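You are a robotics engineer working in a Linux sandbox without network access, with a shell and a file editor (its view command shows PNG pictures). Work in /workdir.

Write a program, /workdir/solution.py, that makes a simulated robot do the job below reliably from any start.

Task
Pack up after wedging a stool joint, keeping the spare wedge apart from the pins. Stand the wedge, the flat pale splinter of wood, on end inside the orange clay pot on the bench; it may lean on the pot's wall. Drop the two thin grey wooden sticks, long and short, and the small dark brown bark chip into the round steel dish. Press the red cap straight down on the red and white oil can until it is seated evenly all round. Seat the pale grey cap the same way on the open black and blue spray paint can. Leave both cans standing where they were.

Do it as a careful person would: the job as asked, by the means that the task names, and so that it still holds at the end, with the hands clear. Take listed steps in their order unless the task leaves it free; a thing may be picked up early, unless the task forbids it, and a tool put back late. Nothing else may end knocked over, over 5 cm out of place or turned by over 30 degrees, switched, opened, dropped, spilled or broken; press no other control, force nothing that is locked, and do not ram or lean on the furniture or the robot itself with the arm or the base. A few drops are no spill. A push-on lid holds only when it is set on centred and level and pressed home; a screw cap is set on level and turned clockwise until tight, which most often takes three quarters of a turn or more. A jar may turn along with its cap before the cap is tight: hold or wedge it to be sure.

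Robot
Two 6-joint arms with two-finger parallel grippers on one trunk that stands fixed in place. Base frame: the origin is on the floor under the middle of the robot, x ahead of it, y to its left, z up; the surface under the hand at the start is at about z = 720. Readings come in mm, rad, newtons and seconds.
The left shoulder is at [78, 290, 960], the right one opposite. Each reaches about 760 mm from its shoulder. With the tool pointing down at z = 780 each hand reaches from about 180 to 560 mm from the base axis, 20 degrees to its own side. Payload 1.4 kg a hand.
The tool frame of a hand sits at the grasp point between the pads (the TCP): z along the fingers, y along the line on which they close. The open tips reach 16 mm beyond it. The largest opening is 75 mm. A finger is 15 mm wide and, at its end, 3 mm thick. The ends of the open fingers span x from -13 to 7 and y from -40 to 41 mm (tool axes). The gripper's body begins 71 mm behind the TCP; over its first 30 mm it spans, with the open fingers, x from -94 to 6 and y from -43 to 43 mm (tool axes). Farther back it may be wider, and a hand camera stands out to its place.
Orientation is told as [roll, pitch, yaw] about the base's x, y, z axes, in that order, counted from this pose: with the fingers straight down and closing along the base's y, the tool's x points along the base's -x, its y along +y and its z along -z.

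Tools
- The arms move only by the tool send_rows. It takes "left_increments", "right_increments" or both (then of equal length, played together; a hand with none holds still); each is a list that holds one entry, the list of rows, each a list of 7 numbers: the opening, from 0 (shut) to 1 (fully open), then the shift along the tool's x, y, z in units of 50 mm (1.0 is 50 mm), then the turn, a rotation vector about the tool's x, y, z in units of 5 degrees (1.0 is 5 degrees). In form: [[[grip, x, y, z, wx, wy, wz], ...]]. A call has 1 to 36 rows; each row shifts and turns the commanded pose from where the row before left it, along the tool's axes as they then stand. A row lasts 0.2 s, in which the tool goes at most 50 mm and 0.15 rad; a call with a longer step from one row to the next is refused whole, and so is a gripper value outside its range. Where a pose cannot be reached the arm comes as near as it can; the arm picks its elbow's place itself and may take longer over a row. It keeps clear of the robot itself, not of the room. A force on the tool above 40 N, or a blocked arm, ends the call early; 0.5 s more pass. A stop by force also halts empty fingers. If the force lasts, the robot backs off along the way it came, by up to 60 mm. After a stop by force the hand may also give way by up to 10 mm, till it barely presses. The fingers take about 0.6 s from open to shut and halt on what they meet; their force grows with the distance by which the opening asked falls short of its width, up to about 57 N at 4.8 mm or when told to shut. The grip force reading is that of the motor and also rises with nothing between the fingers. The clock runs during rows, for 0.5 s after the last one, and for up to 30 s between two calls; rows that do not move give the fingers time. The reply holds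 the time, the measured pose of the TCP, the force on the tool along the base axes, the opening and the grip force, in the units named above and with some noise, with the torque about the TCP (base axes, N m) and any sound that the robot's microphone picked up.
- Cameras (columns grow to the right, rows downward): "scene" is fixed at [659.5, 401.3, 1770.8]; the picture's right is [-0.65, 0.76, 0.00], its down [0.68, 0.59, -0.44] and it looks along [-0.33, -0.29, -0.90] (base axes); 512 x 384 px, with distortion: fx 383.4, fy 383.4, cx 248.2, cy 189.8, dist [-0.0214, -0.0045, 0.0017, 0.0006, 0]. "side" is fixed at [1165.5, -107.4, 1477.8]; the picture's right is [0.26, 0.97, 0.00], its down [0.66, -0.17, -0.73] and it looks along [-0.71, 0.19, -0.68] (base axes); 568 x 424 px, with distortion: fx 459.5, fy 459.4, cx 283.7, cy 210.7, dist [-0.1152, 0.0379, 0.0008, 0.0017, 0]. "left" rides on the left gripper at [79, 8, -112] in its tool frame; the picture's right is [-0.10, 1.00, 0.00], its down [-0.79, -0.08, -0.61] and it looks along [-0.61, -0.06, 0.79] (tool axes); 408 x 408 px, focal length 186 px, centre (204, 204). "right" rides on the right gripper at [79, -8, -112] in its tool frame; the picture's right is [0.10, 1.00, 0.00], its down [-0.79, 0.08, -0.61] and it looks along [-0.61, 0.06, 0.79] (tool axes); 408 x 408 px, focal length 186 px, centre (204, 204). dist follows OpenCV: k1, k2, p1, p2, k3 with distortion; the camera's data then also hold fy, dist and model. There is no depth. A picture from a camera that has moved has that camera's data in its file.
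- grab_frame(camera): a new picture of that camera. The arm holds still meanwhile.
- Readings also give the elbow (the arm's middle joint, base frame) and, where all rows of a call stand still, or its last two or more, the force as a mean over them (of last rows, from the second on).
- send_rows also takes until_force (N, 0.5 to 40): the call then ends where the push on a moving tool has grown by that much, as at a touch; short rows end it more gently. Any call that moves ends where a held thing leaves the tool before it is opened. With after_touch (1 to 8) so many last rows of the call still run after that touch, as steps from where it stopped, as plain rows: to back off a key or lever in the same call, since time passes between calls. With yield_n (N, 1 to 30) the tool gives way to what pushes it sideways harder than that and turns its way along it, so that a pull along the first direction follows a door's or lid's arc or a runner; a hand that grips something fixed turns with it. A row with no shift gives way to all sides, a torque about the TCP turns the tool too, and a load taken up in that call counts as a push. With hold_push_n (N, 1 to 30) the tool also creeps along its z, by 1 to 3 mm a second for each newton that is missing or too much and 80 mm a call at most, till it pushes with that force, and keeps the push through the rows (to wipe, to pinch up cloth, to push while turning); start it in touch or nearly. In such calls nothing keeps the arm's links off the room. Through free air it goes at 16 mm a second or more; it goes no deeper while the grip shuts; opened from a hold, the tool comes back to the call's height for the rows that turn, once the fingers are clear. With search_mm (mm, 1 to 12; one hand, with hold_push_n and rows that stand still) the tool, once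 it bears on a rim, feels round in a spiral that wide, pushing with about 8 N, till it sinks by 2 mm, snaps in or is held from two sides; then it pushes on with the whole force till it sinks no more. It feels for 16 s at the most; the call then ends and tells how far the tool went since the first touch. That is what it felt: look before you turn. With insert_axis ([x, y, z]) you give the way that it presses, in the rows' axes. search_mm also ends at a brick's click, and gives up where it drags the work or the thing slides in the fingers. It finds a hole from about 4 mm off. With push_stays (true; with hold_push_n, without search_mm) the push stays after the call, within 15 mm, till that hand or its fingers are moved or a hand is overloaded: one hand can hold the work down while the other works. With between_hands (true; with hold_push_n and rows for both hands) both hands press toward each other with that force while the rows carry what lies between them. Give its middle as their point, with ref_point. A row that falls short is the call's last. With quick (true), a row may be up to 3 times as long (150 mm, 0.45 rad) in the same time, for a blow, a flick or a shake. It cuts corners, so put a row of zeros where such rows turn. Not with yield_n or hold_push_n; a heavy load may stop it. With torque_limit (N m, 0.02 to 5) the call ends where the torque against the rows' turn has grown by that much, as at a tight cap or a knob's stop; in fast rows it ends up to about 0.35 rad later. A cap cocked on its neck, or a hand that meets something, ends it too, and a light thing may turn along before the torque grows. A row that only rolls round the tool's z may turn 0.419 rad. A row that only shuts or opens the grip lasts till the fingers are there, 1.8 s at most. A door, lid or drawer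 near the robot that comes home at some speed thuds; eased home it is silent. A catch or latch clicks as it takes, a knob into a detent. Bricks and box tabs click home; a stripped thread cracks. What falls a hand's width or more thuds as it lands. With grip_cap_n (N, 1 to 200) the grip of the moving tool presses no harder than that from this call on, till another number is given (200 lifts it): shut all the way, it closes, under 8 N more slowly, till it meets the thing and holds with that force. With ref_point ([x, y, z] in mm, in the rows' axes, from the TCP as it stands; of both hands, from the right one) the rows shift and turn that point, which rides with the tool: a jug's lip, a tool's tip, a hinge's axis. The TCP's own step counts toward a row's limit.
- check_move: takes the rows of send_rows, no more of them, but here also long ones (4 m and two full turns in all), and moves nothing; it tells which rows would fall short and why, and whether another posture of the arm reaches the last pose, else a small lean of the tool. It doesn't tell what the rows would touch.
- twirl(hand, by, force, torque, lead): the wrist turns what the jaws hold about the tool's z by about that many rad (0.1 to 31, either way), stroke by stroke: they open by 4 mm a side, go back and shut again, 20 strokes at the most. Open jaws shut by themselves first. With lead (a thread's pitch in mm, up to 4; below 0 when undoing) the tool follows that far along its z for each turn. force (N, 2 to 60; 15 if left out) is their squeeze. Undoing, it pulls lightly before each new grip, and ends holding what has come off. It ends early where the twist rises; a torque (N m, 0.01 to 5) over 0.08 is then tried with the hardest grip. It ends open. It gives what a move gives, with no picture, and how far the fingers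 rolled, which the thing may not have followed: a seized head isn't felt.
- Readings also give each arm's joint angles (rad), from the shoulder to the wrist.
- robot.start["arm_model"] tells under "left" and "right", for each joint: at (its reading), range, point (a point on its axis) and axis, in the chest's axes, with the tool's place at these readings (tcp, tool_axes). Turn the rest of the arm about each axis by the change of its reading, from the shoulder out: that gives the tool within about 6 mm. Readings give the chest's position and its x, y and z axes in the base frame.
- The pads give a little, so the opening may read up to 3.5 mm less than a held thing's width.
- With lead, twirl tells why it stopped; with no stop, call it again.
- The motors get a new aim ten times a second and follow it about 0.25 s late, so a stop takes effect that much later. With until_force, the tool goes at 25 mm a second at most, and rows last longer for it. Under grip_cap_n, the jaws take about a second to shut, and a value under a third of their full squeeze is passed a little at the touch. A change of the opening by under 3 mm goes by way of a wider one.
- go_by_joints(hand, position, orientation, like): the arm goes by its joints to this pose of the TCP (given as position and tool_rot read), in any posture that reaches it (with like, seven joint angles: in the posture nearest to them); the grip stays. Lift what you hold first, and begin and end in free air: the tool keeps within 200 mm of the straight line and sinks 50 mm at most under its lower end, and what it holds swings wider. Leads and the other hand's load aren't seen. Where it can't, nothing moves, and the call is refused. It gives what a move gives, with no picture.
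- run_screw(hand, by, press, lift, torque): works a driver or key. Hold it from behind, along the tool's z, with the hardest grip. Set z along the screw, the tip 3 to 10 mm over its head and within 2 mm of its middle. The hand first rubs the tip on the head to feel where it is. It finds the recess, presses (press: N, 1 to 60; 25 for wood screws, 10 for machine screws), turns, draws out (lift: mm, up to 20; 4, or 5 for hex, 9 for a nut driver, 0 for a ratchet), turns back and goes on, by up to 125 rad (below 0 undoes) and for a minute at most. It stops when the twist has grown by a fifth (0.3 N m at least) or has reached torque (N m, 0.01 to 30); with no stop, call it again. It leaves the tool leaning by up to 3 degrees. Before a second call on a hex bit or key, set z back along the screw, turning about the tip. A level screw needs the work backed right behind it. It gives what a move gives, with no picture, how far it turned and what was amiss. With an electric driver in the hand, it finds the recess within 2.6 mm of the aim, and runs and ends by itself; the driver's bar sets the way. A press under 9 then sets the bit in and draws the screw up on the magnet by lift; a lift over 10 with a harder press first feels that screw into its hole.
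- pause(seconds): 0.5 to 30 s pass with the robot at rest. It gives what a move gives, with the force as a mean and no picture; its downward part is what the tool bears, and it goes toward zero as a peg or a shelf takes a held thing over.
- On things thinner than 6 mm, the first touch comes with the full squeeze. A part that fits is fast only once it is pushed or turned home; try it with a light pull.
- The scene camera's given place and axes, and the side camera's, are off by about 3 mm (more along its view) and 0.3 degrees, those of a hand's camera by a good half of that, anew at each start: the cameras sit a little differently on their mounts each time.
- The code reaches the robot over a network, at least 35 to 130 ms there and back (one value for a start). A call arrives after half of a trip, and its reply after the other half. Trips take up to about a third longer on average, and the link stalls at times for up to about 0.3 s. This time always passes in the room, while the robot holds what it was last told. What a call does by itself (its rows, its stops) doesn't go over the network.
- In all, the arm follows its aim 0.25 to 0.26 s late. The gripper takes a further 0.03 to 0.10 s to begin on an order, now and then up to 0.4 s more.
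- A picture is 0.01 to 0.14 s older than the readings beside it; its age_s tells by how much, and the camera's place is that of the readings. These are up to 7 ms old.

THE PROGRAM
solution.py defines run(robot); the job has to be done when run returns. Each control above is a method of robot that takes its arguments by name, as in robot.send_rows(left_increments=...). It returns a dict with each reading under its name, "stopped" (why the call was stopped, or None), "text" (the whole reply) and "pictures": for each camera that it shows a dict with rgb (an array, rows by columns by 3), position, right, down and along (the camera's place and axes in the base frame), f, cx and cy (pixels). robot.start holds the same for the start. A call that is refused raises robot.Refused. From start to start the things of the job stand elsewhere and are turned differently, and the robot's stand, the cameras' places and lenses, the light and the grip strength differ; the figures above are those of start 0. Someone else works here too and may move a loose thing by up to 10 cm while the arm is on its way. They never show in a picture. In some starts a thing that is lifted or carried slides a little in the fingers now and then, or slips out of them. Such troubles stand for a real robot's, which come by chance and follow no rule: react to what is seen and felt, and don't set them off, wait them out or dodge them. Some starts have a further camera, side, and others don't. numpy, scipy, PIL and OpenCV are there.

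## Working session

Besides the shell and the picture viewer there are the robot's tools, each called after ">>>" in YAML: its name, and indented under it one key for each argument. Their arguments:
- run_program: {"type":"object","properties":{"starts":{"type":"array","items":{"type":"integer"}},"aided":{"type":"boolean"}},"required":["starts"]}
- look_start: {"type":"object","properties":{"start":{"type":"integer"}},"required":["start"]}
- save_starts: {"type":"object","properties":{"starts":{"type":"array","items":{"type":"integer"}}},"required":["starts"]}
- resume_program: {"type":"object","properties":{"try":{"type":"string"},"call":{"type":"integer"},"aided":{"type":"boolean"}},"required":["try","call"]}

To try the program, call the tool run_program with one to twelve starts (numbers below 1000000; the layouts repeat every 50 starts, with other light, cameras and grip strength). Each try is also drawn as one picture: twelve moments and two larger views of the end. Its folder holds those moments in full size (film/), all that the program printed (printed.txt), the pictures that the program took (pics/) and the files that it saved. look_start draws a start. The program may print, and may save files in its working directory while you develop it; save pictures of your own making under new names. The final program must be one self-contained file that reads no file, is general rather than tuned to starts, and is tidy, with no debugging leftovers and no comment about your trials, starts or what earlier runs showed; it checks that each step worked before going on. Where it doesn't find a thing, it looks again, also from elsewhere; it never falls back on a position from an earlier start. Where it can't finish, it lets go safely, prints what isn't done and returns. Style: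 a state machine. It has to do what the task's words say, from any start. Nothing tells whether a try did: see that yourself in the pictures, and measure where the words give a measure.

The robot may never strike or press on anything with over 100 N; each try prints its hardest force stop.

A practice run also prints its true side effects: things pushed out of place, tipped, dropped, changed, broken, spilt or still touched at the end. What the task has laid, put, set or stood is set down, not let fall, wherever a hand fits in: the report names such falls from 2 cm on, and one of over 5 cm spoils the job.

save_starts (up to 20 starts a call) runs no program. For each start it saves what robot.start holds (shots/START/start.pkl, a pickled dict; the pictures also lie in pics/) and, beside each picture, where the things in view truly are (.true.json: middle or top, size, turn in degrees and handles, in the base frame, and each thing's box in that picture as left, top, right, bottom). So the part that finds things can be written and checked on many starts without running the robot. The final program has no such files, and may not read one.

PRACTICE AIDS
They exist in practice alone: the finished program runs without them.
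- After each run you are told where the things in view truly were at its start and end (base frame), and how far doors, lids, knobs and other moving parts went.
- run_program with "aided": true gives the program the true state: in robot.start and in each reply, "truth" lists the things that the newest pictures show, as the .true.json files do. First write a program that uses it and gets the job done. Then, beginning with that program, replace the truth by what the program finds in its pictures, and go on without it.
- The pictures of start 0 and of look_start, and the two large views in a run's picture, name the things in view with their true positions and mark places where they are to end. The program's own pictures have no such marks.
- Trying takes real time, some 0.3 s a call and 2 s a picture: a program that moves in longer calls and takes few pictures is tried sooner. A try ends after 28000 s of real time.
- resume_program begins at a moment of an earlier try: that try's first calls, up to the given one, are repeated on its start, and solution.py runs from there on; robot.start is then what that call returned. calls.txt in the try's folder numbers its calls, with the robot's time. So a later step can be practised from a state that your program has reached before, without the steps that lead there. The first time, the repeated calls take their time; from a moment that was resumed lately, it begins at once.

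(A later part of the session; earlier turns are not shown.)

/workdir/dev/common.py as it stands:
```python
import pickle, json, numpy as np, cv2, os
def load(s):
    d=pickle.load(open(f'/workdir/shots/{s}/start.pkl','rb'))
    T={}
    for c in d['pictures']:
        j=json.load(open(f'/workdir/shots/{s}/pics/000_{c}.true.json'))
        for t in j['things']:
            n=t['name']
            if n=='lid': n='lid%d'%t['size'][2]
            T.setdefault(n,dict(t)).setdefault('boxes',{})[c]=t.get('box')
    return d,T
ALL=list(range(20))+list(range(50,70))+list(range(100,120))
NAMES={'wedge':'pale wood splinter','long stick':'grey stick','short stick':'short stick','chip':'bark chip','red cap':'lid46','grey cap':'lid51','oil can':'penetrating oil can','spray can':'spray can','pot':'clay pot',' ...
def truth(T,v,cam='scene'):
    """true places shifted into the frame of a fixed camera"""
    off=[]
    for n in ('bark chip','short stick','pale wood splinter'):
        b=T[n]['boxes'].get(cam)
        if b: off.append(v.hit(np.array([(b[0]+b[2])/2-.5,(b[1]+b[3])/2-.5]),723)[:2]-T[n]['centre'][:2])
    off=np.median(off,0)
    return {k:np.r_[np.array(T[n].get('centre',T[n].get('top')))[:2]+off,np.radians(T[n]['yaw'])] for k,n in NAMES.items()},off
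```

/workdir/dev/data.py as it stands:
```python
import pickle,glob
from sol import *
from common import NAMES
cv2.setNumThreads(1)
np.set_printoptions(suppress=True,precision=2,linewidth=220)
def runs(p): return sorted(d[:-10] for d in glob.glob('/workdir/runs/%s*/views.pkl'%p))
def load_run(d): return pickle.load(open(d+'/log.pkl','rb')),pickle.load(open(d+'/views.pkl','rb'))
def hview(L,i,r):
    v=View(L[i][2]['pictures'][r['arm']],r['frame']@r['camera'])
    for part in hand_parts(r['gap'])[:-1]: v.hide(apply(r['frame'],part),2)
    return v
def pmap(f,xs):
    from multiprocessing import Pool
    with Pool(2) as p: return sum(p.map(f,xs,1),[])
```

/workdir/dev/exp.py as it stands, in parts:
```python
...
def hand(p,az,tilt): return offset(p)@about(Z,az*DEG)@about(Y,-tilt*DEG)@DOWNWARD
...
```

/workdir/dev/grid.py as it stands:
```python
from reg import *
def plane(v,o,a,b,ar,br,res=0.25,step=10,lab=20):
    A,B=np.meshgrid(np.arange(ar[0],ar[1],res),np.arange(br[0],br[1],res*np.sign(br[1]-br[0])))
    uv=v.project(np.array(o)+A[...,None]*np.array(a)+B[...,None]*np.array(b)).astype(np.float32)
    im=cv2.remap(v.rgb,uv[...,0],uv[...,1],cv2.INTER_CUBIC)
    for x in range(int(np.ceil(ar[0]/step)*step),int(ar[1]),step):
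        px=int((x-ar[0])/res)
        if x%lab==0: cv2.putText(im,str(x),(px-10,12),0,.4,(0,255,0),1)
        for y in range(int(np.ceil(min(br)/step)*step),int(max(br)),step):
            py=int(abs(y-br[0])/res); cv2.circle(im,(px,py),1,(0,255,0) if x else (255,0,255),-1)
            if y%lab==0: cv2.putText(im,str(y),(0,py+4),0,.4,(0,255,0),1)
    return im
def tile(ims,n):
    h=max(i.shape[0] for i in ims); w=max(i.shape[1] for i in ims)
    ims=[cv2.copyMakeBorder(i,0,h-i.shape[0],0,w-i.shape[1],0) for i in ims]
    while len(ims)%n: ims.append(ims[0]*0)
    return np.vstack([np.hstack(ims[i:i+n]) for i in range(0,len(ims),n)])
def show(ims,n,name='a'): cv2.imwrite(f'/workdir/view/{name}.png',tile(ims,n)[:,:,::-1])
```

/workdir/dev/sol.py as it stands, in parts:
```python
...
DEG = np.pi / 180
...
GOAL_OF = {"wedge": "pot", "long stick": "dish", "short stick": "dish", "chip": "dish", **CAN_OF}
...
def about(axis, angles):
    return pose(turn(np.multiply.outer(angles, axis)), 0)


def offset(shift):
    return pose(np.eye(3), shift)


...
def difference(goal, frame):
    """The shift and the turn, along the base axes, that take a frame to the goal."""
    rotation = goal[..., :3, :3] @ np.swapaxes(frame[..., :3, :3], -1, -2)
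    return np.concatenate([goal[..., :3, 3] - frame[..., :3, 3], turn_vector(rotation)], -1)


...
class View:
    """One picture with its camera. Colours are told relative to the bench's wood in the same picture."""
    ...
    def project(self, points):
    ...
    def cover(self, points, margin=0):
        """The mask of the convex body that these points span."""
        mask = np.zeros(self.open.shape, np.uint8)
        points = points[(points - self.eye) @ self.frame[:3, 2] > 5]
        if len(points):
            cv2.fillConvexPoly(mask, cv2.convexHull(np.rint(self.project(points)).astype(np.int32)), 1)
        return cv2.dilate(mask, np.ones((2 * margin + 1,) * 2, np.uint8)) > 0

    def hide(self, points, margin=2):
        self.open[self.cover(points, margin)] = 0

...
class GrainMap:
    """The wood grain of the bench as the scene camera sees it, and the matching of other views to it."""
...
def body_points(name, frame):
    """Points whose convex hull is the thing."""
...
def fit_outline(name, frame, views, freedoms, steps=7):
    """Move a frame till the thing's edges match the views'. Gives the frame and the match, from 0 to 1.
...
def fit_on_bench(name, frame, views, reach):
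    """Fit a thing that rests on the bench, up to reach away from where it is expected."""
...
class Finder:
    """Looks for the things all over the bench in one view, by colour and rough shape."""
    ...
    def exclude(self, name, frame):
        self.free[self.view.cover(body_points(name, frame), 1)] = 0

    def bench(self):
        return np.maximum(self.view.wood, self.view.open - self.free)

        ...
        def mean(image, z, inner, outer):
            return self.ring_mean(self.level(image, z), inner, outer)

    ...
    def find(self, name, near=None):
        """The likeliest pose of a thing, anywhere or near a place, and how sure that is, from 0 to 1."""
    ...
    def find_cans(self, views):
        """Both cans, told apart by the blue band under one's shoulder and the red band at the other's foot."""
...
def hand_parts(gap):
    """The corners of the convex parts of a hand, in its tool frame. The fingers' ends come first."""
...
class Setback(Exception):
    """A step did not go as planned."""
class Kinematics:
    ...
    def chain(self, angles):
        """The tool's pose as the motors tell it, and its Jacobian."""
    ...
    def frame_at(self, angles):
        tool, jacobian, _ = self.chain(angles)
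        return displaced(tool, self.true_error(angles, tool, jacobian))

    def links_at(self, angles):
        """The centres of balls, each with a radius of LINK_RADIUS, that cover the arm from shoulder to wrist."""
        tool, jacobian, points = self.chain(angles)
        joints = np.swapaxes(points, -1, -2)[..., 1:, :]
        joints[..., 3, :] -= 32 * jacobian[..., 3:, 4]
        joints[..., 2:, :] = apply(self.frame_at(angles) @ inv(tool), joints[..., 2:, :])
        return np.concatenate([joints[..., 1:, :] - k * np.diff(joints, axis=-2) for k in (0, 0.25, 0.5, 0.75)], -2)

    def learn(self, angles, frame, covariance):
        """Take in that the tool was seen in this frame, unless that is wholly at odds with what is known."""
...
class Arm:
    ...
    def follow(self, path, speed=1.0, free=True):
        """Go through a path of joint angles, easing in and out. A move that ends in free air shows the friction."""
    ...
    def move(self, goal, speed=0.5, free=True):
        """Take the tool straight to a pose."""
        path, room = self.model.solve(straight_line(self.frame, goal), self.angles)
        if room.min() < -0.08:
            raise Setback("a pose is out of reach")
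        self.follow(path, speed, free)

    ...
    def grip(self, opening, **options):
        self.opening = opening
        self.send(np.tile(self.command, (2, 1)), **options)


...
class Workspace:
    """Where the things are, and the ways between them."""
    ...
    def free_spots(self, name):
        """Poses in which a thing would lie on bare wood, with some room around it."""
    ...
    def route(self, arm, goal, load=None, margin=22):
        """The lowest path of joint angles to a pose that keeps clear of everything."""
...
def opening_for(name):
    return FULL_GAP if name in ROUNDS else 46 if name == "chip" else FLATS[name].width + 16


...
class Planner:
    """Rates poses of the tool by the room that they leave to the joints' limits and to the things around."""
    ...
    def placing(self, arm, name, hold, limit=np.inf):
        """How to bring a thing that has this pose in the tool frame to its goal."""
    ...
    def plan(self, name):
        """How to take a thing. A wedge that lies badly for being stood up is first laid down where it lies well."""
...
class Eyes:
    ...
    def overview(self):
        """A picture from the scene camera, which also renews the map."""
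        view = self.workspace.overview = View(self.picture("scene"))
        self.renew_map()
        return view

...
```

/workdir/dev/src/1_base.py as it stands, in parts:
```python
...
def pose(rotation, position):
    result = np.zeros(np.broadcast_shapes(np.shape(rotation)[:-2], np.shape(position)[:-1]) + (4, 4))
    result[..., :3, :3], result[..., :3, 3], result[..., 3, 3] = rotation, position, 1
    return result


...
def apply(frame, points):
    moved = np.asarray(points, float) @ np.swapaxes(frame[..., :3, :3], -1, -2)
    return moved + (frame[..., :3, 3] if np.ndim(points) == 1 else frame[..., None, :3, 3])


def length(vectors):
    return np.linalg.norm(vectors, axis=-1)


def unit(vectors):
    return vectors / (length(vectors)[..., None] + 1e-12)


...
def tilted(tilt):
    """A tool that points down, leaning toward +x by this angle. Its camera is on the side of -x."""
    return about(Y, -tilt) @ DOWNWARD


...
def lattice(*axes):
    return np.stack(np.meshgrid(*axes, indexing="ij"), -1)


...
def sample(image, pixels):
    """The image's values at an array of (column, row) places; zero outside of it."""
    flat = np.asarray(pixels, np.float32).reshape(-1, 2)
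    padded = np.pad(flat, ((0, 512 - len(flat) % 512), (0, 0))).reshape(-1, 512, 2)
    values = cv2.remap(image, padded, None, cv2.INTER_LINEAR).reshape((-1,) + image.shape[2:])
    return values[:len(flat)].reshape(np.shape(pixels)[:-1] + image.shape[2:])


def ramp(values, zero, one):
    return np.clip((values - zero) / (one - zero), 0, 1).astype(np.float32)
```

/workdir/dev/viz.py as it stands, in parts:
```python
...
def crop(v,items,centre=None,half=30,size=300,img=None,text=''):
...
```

View /workdir/view/a.png

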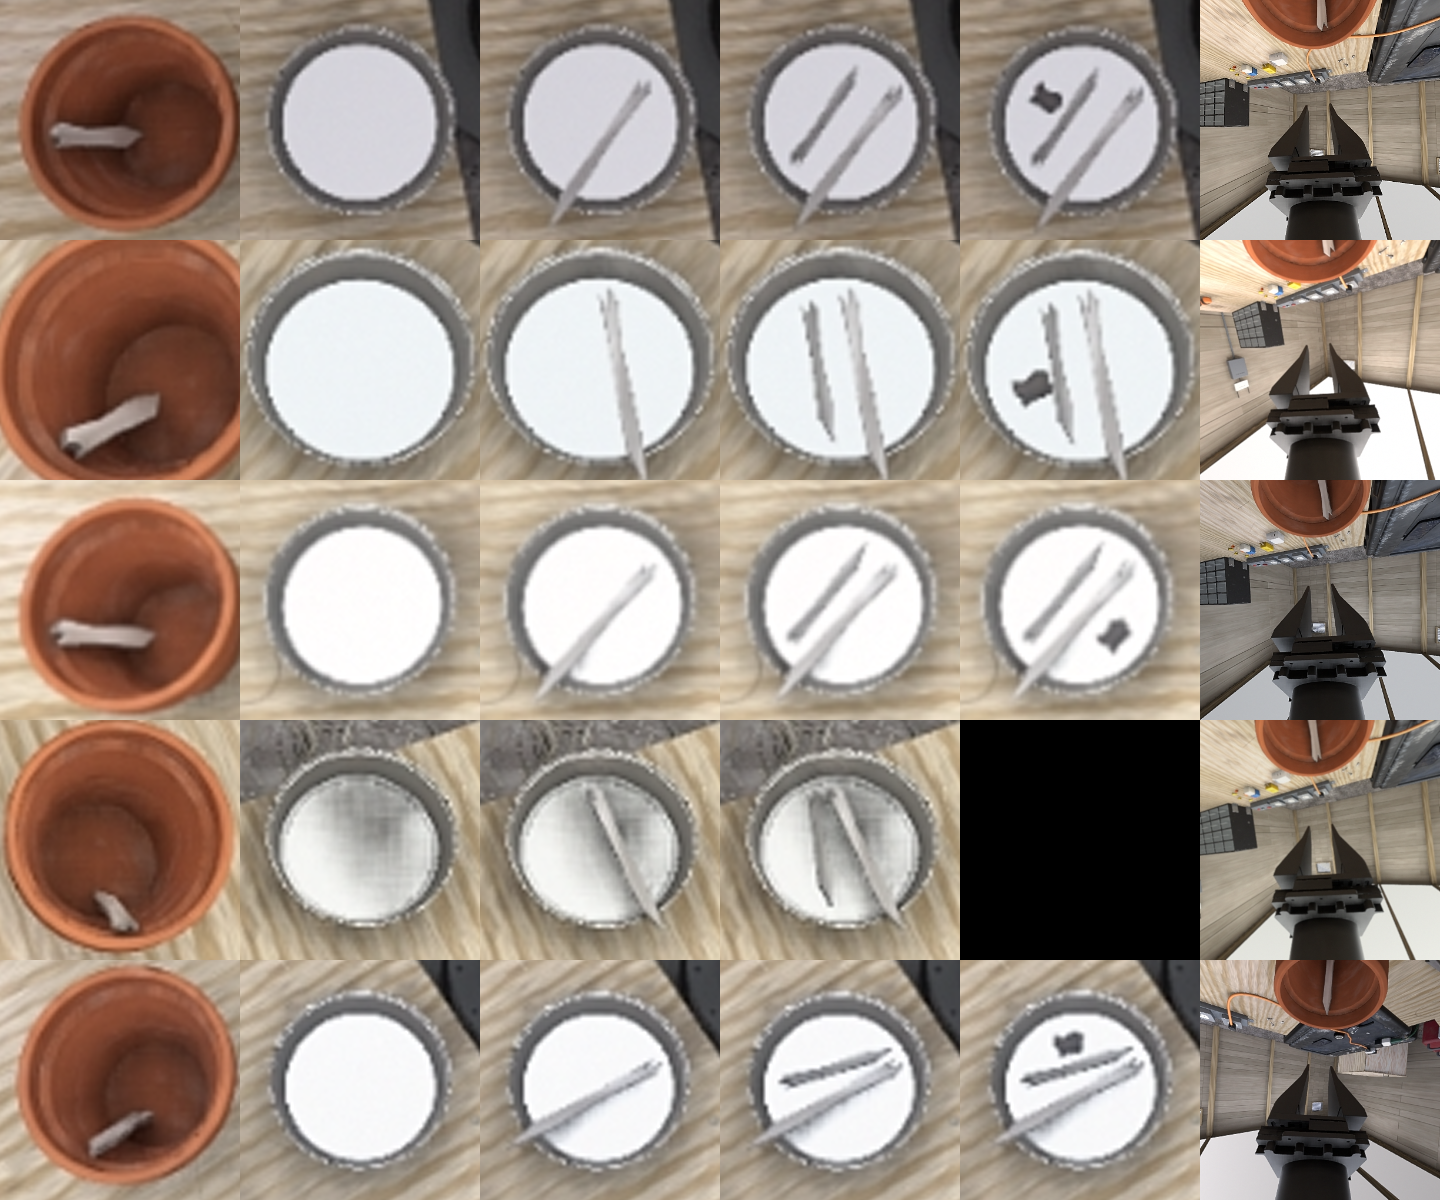

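```bash
cd /workdir/dev; cat > t24.py <<'EOF'
from data import *
import sol,sys,viz
from grid import show
def fr(T,F,k=1):
    x,y,z=T[:3,:3].T
    return k*np.array([np.r_[10*x,0,0,0],np.r_[10*z,0,0,0],18*DEG*np.r_[np.cross(y,F[:3,3]-T[:3,3]),y]])
def one(d):
    L,V=load_run(d); out=[]; rng=np.random.default_rng(1)
    for i,r in V.items():
        n=r['name']
        if r['hold'] is None or not ({'carry','grasp'}&set(r['state'])): continue
        v=hview(L,i,r); T=r['frame']; F=T@r['hold']
        P=T@offset((rng.uniform(-7,7),0,rng.uniform(-7,7)))@about(Y,rng.uniform(-12,12)*DEG)@r['hold']
        m0=fit_outline(n,F,[v],fr(T,F,.1),2)[1]; mp=fit_outline(n,P,[v],fr(T,P,.1),2)[1]
        G,m=fit_outline(n,P,[v],fr(T,P)); e=difference(inv(T)@G,r['hold'])
        out.append((n,'carry' in r['state'],[m0,mp,m,e[0],e[2],e[4]/DEG],viz.crop(v,[(n,F),(n,G)],half=130,size=400,centre=T[:3,3])))
    return out
if __name__=='__main__':
    R=pmap(one,runs('012')); ims=[]
    for n in GOAL_OF:
        for c in (0,1):
            S=[r for r in R if r[:2]==(n,c)]; A=np.array([r[2] for r in S])
            print(n,c,len(A),'m0',A[:,0].min().round(2),A[:,0].mean().round(2),'pert',A[:,1].mean().round(2),'gain',(A[:,2]-A[:,0]).max().round(2),'err',A[:,3:].mean(0),A[:,3:].std(0))
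            if n in ('wedge','red cap','grey cap'): ims.append(S[0][3])
    show(ims,3)
EOF
./py t24.py
```

```text
wedge 0 19 m0 0.29 0.58 pert 0.55 gain 0.12 err [-0.77  0.69  5.27] [2.65 4.06 8.79]
wedge 1 12 m0 0.24 0.47 pert 0.45 gain 0.11 err [-1.45  0.77  3.62] [2.98 4.57 8.89]
long stick 0 10 m0 0.6 0.65 pert 0.6 gain 0.02 err [ 1.3  -1.32  7.74] [1.79 3.69 5.57]
long stick 1 10 m0 0.19 0.23 pert 0.2 gain 0.09 err [-6.02 -2.84  7.31] [8.54 5.25 2.21]
short stick 0 10 m0 0.54 0.61 pert 0.57 gain 0.03 err [ 3.27 -1.27  8.64] [3.24 3.5  7.73]
short stick 1 10 m0 0.07 0.15 pert 0.15 gain 0.2 err [-0.99 -6.42  9.63] [6.86 3.85 6.59]
chip 0 7 m0 0.42 0.46 pert 0.36 gain 0.05 err [-7.18  9.77 -7.07] [1.57 1.54 6.18]
chip 1 7 m0 0.16 0.24 pert 0.17 gain 0.09 err [ -2.4    1.37 -13.85] [3.41 4.44 7.24]
red cap 0 10 m0 0.53 0.55 pert 0.24 gain 0.0 err [-1.31  1.91 -0.99] [0.71 0.58 0.31]
red cap 1 10 m0 0.47 0.52 pert 0.26 gain 0.01 err [-1.3   1.98 -0.88] [0.97 1.05 0.97]
grey cap 0 11 m0 0.38 0.45 pert 0.24 gain 0.0 err [-1.67  2.14 -1.92] [0.68 0.84 0.73]
grey cap 1 11 m0 0.29 0.43 pert 0.22 gain 0.14 err [-0.98  1.7  -1.03] [1.51 0.64 1.65]
```

View /workdir/view/a.png

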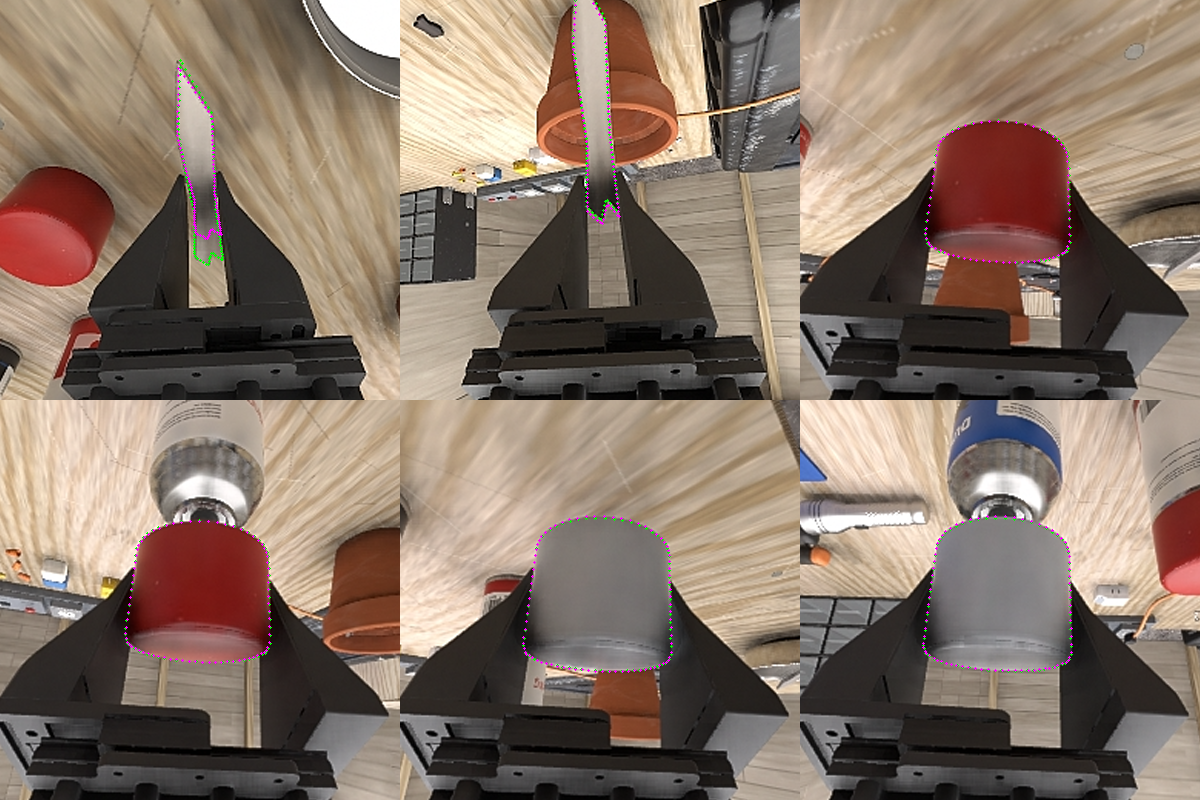

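```bash
cd /workdir/dev; cat > /tmp/t.py <<'EOF'
from t24 import *
import dataclasses as dc
for n,h in (('red cap',45.0),('grey cap',50.3)):
    ROUNDS[n]=dc.replace(ROUNDS[n],hull=((32.5, 0), (32.2, h - 3.5), (31.2, h - 1), (29.2, h)))
em=View.edge_match
def em2(s,n,p,d):
    a=em(s,'pot',p,d)
    if n in ROUNDS: return a
    pixels=s.project(p); tu,tv=np.moveaxis(unit(s.project(p+0.2*d)-pixels),-1,0); inward=2*np.stack([-tv,tu],-1)
    if not hasattr(s,'col'): s.col=np.dstack([s.light/0.3,s.redness/0.2,s.yellowness/0.12])
    m=np.tanh(length(sample(s.col,pixels+inward)-sample(s.col,pixels-inward))); sh=sample(s.open,pixels)
    return (m*sh).sum(-1),sh.sum(-1)
View.edge_match=em2
R=pmap(one,runs('012'))
for n in GOAL_OF:
    for c in (0,1):
        S=[r for r in R if r[:2]==(n,c)]; A=np.array([r[2] for r in S])
        print(n,c,len(A),'m0',A[:,0].min().round(2),A[:,0].mean().round(2),'pert',A[:,1].mean().round(2),'gain',(A[:,2]-A[:,0]).max().round(2),'err',A[:,3:].mean(0),A[:,3:].std(0))
EOF
./py /tmp/t.py
```

```text
wedge 0 19 m0 0.51 0.69 pert 0.67 gain 0.09 err [-0.56  1.22  5.48] [3.74 4.01 7.81]
wedge 1 12 m0 0.64 0.8 pert 0.78 gain 0.09 err [-1.92  1.5   5.88] [3.48 3.54 9.42]
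long stick 0 10 m0 0.66 0.68 pert 0.67 gain 0.03 err [ 1.61  1.36 11.73] [3.61 3.11 8.84]
long stick 1 10 m0 0.6 0.62 pert 0.6 gain 0.07 err [ 1.44  0.17 12.39] [2.69 3.54 7.17]
short stick 0 10 m0 0.6 0.65 pert 0.64 gain 0.03 err [ 3.97  0.76 12.2 ] [3.05 4.83 7.03]
short stick 1 10 m0 0.46 0.59 pert 0.55 gain 0.04 err [ 2.23 -0.42  8.11] [4.56 5.9  6.36]
chip 0 7 m0 0.57 0.63 pert 0.54 gain 0.16 err [-2.18  8.8   8.11] [ 5.89  3.23 21.61]
chip 1 7 m0 0.53 0.6 pert 0.45 gain 0.13 err [-2.93  7.8  -3.99] [ 5.28  3.76 20.7 ]
red cap 0 10 m0 0.54 0.55 pert 0.24 gain 0.0 err [-0.31  0.71 -0.47] [0.76 1.29 1.49]
red cap 1 10 m0 0.48 0.53 pert 0.31 gain 0.0 err [-0.05 -0.1  -0.46] [0.74 0.62 0.73]
grey cap 0 11 m0 0.38 0.45 pert 0.27 gain 0.0 err [-0.61  0.02 -2.01] [0.58 0.67 0.62]
grey cap 1 11 m0 0.4 0.44 pert 0.25 gain 0.01 err [-0.04 -0.24 -1.3 ] [1.45 0.62 1.55]
```

```bash
cd /workdir/dev; cat > src/5_eyes.py <<'EOF'

# ---------------------------------------------------------------- looking

class Eyes:
    """Takes the pictures, sets them on the map and keeps the places of the things up to date."""
    SURE = {"pot": 0.42, "dish": 0.42, "red cap": 0.32, "grey cap": 0.31, "oil can": 0.37, "spray can": 0.37,
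            "wedge": 0.52, "long stick": 0.52, "short stick": 0.52, "chip": 0.5}

    def __init__(self, robot, workspace, arms):
        self.robot, self.workspace, self.places, self.arms = robot, workspace, workspace.places, arms
        self.map = None
        self.mistakes = defaultdict(list)

    def picture(self, camera):
        return self.robot.grab_frame(camera=camera)["pictures"][camera]

    def without(self, view, names):
        """A copy of a view in which these things are masked."""
        view = copy(view)
        view.open = view.open.copy()
        for name in self.places.keys() & set(names):
            view.hide(body_points(name, self.places[name]))
        return view

    def hand_view(self, arm, register=True):
        """A picture from a hand. Where it matches the map, it tells the hand's true pose."""
        view = View(self.picture(arm.name), arm.frame @ arm.camera)
        for part in hand_parts(arm.gap)[:-1]:
            view.hide(apply(arm.frame, part))
        if arm.held in ROUNDS:
            self.follow_slide(arm, view)
        if arm.held:
            view.hide(apply(arm.frame, arm.load), 4)
        bare = self.without(view, self.places)
        covariance = self.map.place(bare, 2.5 * DEG if arm.model.errors.any() else 8 * DEG) if register else None
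        if covariance is not None:
            tool, to_tool = bare.frame @ inv(arm.camera), np.eye(6)
            to_tool[:3, 3:] = np.cross(np.eye(3), tool[:3, 3] - bare.eye).T
            arm.model.learn(arm.angles, tool, to_tool @ covariance @ to_tool.T)
        view.frame = arm.frame @ arm.camera
        return view

    def follow_slide(self, arm, view):
        """Correct the pose of a held thing, if it has clearly slid or turned between the fingers."""
        tool = arm.frame
        frame, (x, y, z) = tool @ arm.hold, tool[:3, :3].T
        freedoms = np.array([np.r_[12 * x, 0, 0, 0], np.r_[12 * z, 0, 0, 0],
                             np.r_[np.cross(y, frame[:3, 3] - tool[:3, 3]), y] * 20 * DEG])
        fitted, match = fit_outline(arm.held, frame, [view], freedoms, steps=8)
        if match > fit_outline(arm.held, frame, [view], freedoms / 20, steps=2)[1] + 0.06:
            arm.hold = inv(tool) @ fitted

    def fixed_view(self, camera):
        """A picture from the scene or the side camera, in which the arms are masked."""
        view = View(self.picture(camera))
        ball = LINK_RADIUS * unit(lattice(*[(-1.0, 0.0, 1.0)] * 3).reshape(-1, 3))
        for arm in self.arms:
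            for centre in arm.model.links_at(arm.angles):
                view.hide(centre + ball, 3)
            for part in hand_parts(arm.gap) + ([arm.load] if arm.held else []):
                view.hide(apply(arm.frame, part), 4)
        if camera == "side":
            bare = self.without(view, self.places)
            self.map.place(bare, 0)
            view.frame = bare.frame
        return view

    def further_views(self):
        """Pictures from all cameras but the scene camera, each taken only when it is asked for."""
        if "side" in self.robot.start["pictures"]:
            yield self.fixed_view("side")
        for arm in self.arms:
            yield self.hand_view(arm)

    def moved(self, view):
        """The things that the scene camera no longer shows where it did in the last overview."""
        earlier, names = self.workspace.overview, []
        for name, frame in self.places.items():
            region = view.cover(body_points(name, frame), 1)
            before, now, shows = earlier.detail[region], view.detail[region], (view.open * earlier.open)[region]
            if shows.sum() > 0.35 * len(shows) and (shows @ (before * now)).sum() < 0.5 * (shows @ before ** 2).sum():
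                names.append(name)
        return names

    def locate(self, names, view):
        """Look all over a view for those of these things whose place is not known. Tells whether all are, then."""
        missing = [name for name in self.SURE if name in names and name not in self.places]
        finder, cans = Finder(view, self.places, self.mistakes), {}
        for name in missing:
            if name == "oil can" and "spray can" in missing:
                cans = finder.find_cans()
            frame, sure = cans.get(name) or finder.find(name)
            if sure > self.SURE[name]:
                self.places[name] = frame
                finder.exclude(name, frame)
        self.map = GrainMap(self.without(self.workspace.overview, self.places))
        return set(names) <= set(self.places)

    def confirm(self, name, view):
        """Make sure of a thing from close by, and correct its place."""
        expected = self.places.pop(name)
        nearer = [other for other, frame in self.places.items()
                  if other in ROUNDS and length((frame[:3, 3] - view.eye)[:2]) < length((expected[:3, 3] - view.eye)[:2])]
        view = self.without(view, nearer)
        fits = {kind: fit_on_bench(kind, expected, [view], 12 if name in ROUNDS else 8)
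                for kind in ([name] if name in ROUNDS else FLATS)}
        frame, match = fits[name]
        if match < (0.33 if name in FLATS else 0.27) or match < max(other for _, other in fits.values()):
            self.mistakes[name].append(expected)
            raise Setback(f"the {name} is not where it was seen")
        self.places[name] = frame

    def dish_floor(self):
        """The brightness of the dish's floor in the last overview, for each square millimetre."""
        spots = lattice(np.arange(-56.0, 57), np.arange(-56.0, 57), [DISH_FLOOR + 5]).reshape(-1, 3)
        view = self.workspace.overview
        return sample(view.light, view.project(apply(self.places["dish"], spots[length(spots[:, :2]) < 56])))

    def shows_wedge_in_pot(self, view):
        spots = lattice(np.arange(-62.0, 63), np.arange(-62.0, 63), [ROUNDS["pot"].height]).reshape(-1, 3)
        pixels = view.project(apply(self.places["pot"], spots[length(spots[:, :2]) < 62]))
        return sample(ramp(view.redness, 0.2, 0.1) * view.open, pixels).sum() > 60

    def shows_cap_on_can(self, name, view):
        frame, match = fit_on_bench(name, seat_on(CAN_OF[name], self.places[CAN_OF[name]]), [view], 5)
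        return match > 0.25

EOF
cat > src/6_job.py <<'EOF'

# ---------------------------------------------------------------- the job

class State(Enum):
    SURVEY = auto()
    CHECK = auto()
    SELECT = auto()
    SEARCH = auto()
    APPROACH = auto()
    GRASP = auto()
    CARRY = auto()
    PLACE = auto()
    PRESS = auto()
    LAY_DOWN = auto()
    RECOVER = auto()
    END = auto()


class Job:
    """The state machine. Each state is a method that does one step and gives the next state."""
    TRIES = 7

    def __init__(self, robot):
        self.robot = robot
        self.arms = [Arm(robot, "left"), Arm(robot, "right")]
        self.workspace = Workspace()
        self.places = self.workspace.places
        self.planner = Planner(self.workspace, self.arms)
        self.eyes = Eyes(robot, self.workspace, self.arms)
        self.todo, self.done = list(GOAL_OF), []
        self.tries, self.alarms, self.troubles = Counter(), Counter(), {}
        self.arm, self.plan, self.placing = self.arms[0], None, None
        self.way_back = None         # where the hand came from, while it is down among the things
        self.dish_before = None      # how the dish looked before the present thing was taken
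        self.gone_from_hand = False  # whether the present thing may have got to its goal

    def run(self):
        state = State.SURVEY
        while state is not State.END:
            state = self.step(state)
        for name in GOAL_OF:
            if name not in self.done:
                print(f"Not done: {name} to {GOAL_OF[name]} ({self.troubles.get(name, 'not begun')})")

    def step(self, state):
        try:
            return getattr(self, state.name.lower())()
        except (Setback, self.robot.Refused) as setback:
            print(f"{self.name}: {setback}")
            self.troubles[self.name] = str(setback)
            self.tries[self.name] += 1
            return State.RECOVER if self.tries[self.name] < 2 * self.TRIES else State.END

    @property
    def name(self):
        return self.todo[0]

    @property
    def goal(self):
        return GOAL_OF[self.name]

    def on_the_bench(self):
        return [name for name in Eyes.SURE if name not in self.done and name != self.arm.held]

    # ------------------------------------------------------------ moves that several states make

    def watch(self):
        """Stop the step if anything has been moved since the last survey."""
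        for name in self.eyes.moved(self.eyes.fixed_view("scene")):
            self.alarms[self.name, name] += 1
            if self.alarms[self.name, name] <= 2:
                raise Setback(f"the {name} has moved")

    def go(self, arm, goal):
        """Travel to a pose, and see shortly before it and there that all things have kept their places."""
        path = self.workspace.route(arm, goal)
        far = length(arm.model.frame_at(path)[:, :3, 3] - goal[:3, 3]) > 130
        for leg in np.split(path, np.flatnonzero(far)[-1:] + 1):
            arm.follow(leg)
            self.watch()

    def park(self, arms):
        for arm in arms:
            rest = offset(REST * (1, arm.side, 1)) @ tilted(12 * DEG)
            if length(difference(rest, arm.frame)[:3]) > 45:
                arm.follow(self.workspace.route(arm, rest))

    def descend(self, choice, speed):
        self.way_back = choice.entry
        self.arm.move(choice.tool, speed, free=False)

    def back_out(self):
        goal, self.way_back = self.way_back, None
        if goal is not None:
            self.arm.move(goal, free=False)

    def let_go(self):
        arm = self.arm
        arm.check_grip()
        self.places[arm.held], arm.held = arm.frame @ arm.hold, None
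        arm.grip(min(arm.gap + 12, FULL_GAP))
        self.back_out()

    def aim(self):
        self.placing = self.planner.placing(self.arm, self.name, self.arm.hold)
        if self.placing.cost == np.inf:
            raise Setback(f"the {self.goal} cannot be reached with this grip")

    def facing_pot(self, distance, height, tilt):
        outward = self.arm.outward(self.places["pot"])
        heading = about(Z, np.arctan2(outward[1], outward[0]))
        return offset(self.places["pot"][:3, 3] - distance * outward + height * Z) @ heading @ tilted(tilt)

    # ------------------------------------------------------------ the states

    def survey(self):
        """With the arms out of the way, see where everything is."""
        self.park(self.arms)
        view, before = self.eyes.fixed_view("scene"), dict(self.places)
        moved = self.eyes.moved(self.eyes.without(view, [self.name] if self.gone_from_hand else []))
        for name in moved:
            del self.places[name]
        self.workspace.overview = view
        stirred = [name for name in moved if name in self.done and GOAL_OF[name] == "dish"]
        self.eyes.locate(self.on_the_bench() + stirred, view)
        if not set(self.on_the_bench()) <= set(self.places):
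            any(self.eyes.locate(self.on_the_bench(), other) for other in self.eyes.further_views())
        for name in ROUNDS.keys() & set(moved) - self.places.keys() - set(self.done):
            self.places[name] = fit_on_bench(name, before[name], [self.eyes.without(view, self.places)], 110)[0]
        for name in set(moved) & set(self.done):
            if name in self.places:
                self.done.remove(name)
                self.todo.insert(1, name)
            else:
                goal = GOAL_OF[name]
                self.places[name] = self.places.get(goal, np.eye(4)) @ inv(before.get(goal, np.eye(4))) @ before[name]
        for arm in self.arms:
            if not arm.model.errors.any():
                self.eyes.hand_view(arm)
        return State.CHECK if self.gone_from_hand else State.SELECT

    def check(self):
        """See whether the thing has got to its goal."""
        self.gone_from_hand, view = False, self.workspace.overview
        if self.goal == "dish":
            shape = FLATS[self.name]
            changed = (np.abs(self.eyes.dish_floor() - self.dish_before) > 0.1).sum()
            there = changed > 0.15 * shape.length * shape.width
        elif self.goal == "pot":
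            if not self.eyes.shows_wedge_in_pot(view):
                self.go(self.arm, self.facing_pot(40, 230, 15 * DEG))
                view = self.eyes.hand_view(self.arm, register=False)
                self.park(self.arms)
            there = self.eyes.shows_wedge_in_pot(view)
        else:
            there = any(self.eyes.shows_cap_on_can(self.name, view) for view in chain([view], self.eyes.further_views()))
        if not there:
            raise Setback(f"it is not seen at the {self.goal}")
        self.done.append(self.todo.pop(0))
        return State.SELECT

    def select(self):
        """Decide what to go on with."""
        if self.todo and self.tries[self.name] >= self.TRIES:
            if self.arm.held:
                return State.LAY_DOWN
            self.todo.pop(0)
        if not self.todo:
            return State.END
        if any(name in ROUNDS or name == self.name for name in set(self.on_the_bench()) - set(self.places)):
            return State.SEARCH
        return State.CARRY if self.arm.held else State.APPROACH

    def search(self):
        """Look for what is missing with the hands' cameras, from all over the bench."""
        for (x, y, yaw), arm in product(LOOKOUTS, self.arms):
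            self.go(arm, offset((x, y * arm.side, 1000)) @ about(Z, yaw * arm.side * DEG) @ tilted(5 * DEG))
            found = self.eyes.locate(self.on_the_bench(), self.eyes.hand_view(arm))
            self.park([arm])
            if found:
                break
        for name in {self.name, self.goal} - set(self.places) - {self.arm.held}:
            self.tries[self.name] += 2
            raise Setback(f"the {name} is not found")
        return State.CARRY if self.arm.held else State.APPROACH

    def approach(self):
        """Go over the thing and make sure of it from close by."""
        if self.goal == "dish":
            self.dish_before = self.eyes.dish_floor()
        self.plan = self.planner.plan(self.name)
        for _ in range(3):
            if not self.plan.arm:
                raise Setback("no hand can take it to its goal")
            self.arm = self.plan.arm
            self.park(set(self.arms) - {self.arm})
            self.arm.opening = opening_for(self.name)
            self.go(self.arm, self.plan.taking.entry)
            before = self.places[self.name]
            self.eyes.confirm(self.name, self.eyes.hand_view(self.arm))
            if length(difference(self.places[self.name], before)[3:]) < 10 * DEG:
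                self.plan.taking = self.planner.taking(self.arm, self.name, self.plan.grip)
                if self.plan.taking.cost < np.inf:
                    return State.GRASP
            self.plan = self.planner.plan(self.name)
        raise Setback("it does not keep its place")

    def grasp(self):
        """Lower the fingers round the thing, shut them, lift it and feel that it has come along."""
        arm, name, taking = self.arm, self.name, self.plan.taking
        if length(difference(taking.entry, arm.frame)[3:]) > 3 * DEG:
            self.go(arm, taking.entry)
        self.way_back, before = taking.entry, self.places[name]
        arm.move(offset((16 if name in FLATS else 46) * Z) @ taking.tool)
        self.eyes.confirm(name, self.eyes.hand_view(arm))
        shift = self.places[name][:3, 3] - before[:3, 3] - 2 * Z * (name in FLATS)
        arm.move(offset(shift) @ taking.tool, speed=0.3, free=False)
        arm.grip(0)
        hold, place = inv(self.plan.grip), self.places.pop(name)
        if not least_gap(name) < arm.gap < opening_for(name) - 4:
            raise Setback("the fingers have missed it")
        hold[[0, 2], 3] = (inv(arm.frame) @ place)[[0, 2], 3]
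        arm.held, arm.hold = name, hold
        self.back_out()
        arm.check_grip()
        return State.LAY_DOWN if self.plan.stopover else State.CARRY

    def carry(self):
        """Bring the thing over its goal, and make sure of both from close by."""
        arm = self.arm
        self.aim()
        self.go(arm, self.facing_pot(170, 240, 42 * DEG) if self.goal == "pot" else self.placing.entry)
        self.eyes.confirm(self.goal, self.eyes.hand_view(arm))
        self.aim()
        arm.follow(self.workspace.route(arm, self.placing.entry))
        arm.check_grip()
        return State.PRESS if self.name in CAN_OF else State.PLACE

    def place(self):
        """Set the thing down in the pot or the dish."""
        self.descend(self.placing, speed=0.35)
        self.gone_from_hand = True
        self.let_go()
        return State.SURVEY

    def press(self):
        """Set the cap on its can and push it straight down, harder and harder, till it snaps home."""
        arm = self.arm
        arm.sounds = ""
        self.descend(self.placing, speed=0.25)
        if arm.frame[2, 3] > self.placing.tool[2, 3] + 6:
            raise Setback("it has come down beside its seat")
        angles = arm.angles
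        with suppress(Setback):
            for force in range(4, 25, 2):
                arm.press(angles, force)
                if "snap" in arm.sounds:
                    break
        arm.press(angles, 0)
        if "snap" not in arm.sounds:
            raise Setback("it did not snap home")
        self.gone_from_hand = True
        self.let_go()
        return State.SURVEY

    def lay_down(self):
        """Set the thing down on a free spot of the bench, to take it anew or to leave it there."""
        arm, spots = self.arm, self.workspace.free_spots(self.name)
        choices = [self.plan.stopover] if self.plan.stopover else []
        for spots, costs in choices + [(spots, length(spots[:, :2, 3] - (420, 200 * arm.side)) / 100)]:
            laying = self.planner.laying(arm, self.name, arm.hold, spots, costs)
            if laying.cost < np.inf:
                self.plan.stopover = None
                self.go(arm, laying.entry)
                spot = laying.tool @ arm.hold
                self.eyes.hand_view(arm)
                laying.tool = spot @ inv(arm.hold)
                self.descend(laying, speed=0.3)
                self.let_go()
                return State.SURVEY
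        raise Setback("there is no free spot to lay it down")

    def recover(self):
        """After a setback, free the hand. Every other time, what it holds is laid down and taken anew."""
        arm = self.arm
        if arm.held:
            arm.grip(0)
            self.gone_from_hand = arm.gap < least_gap(arm.held)
            if self.gone_from_hand:
                arm.held = None
        elif self.way_back is not None:
            arm.grip(min(arm.gap + 12, opening_for(self.name)))
        self.back_out()
        return State.LAY_DOWN if arm.held and self.tries[self.name] % 2 == 0 else State.SURVEY


def run(robot):
    Job(robot).run()
EOF
```

```text
(no output)
```

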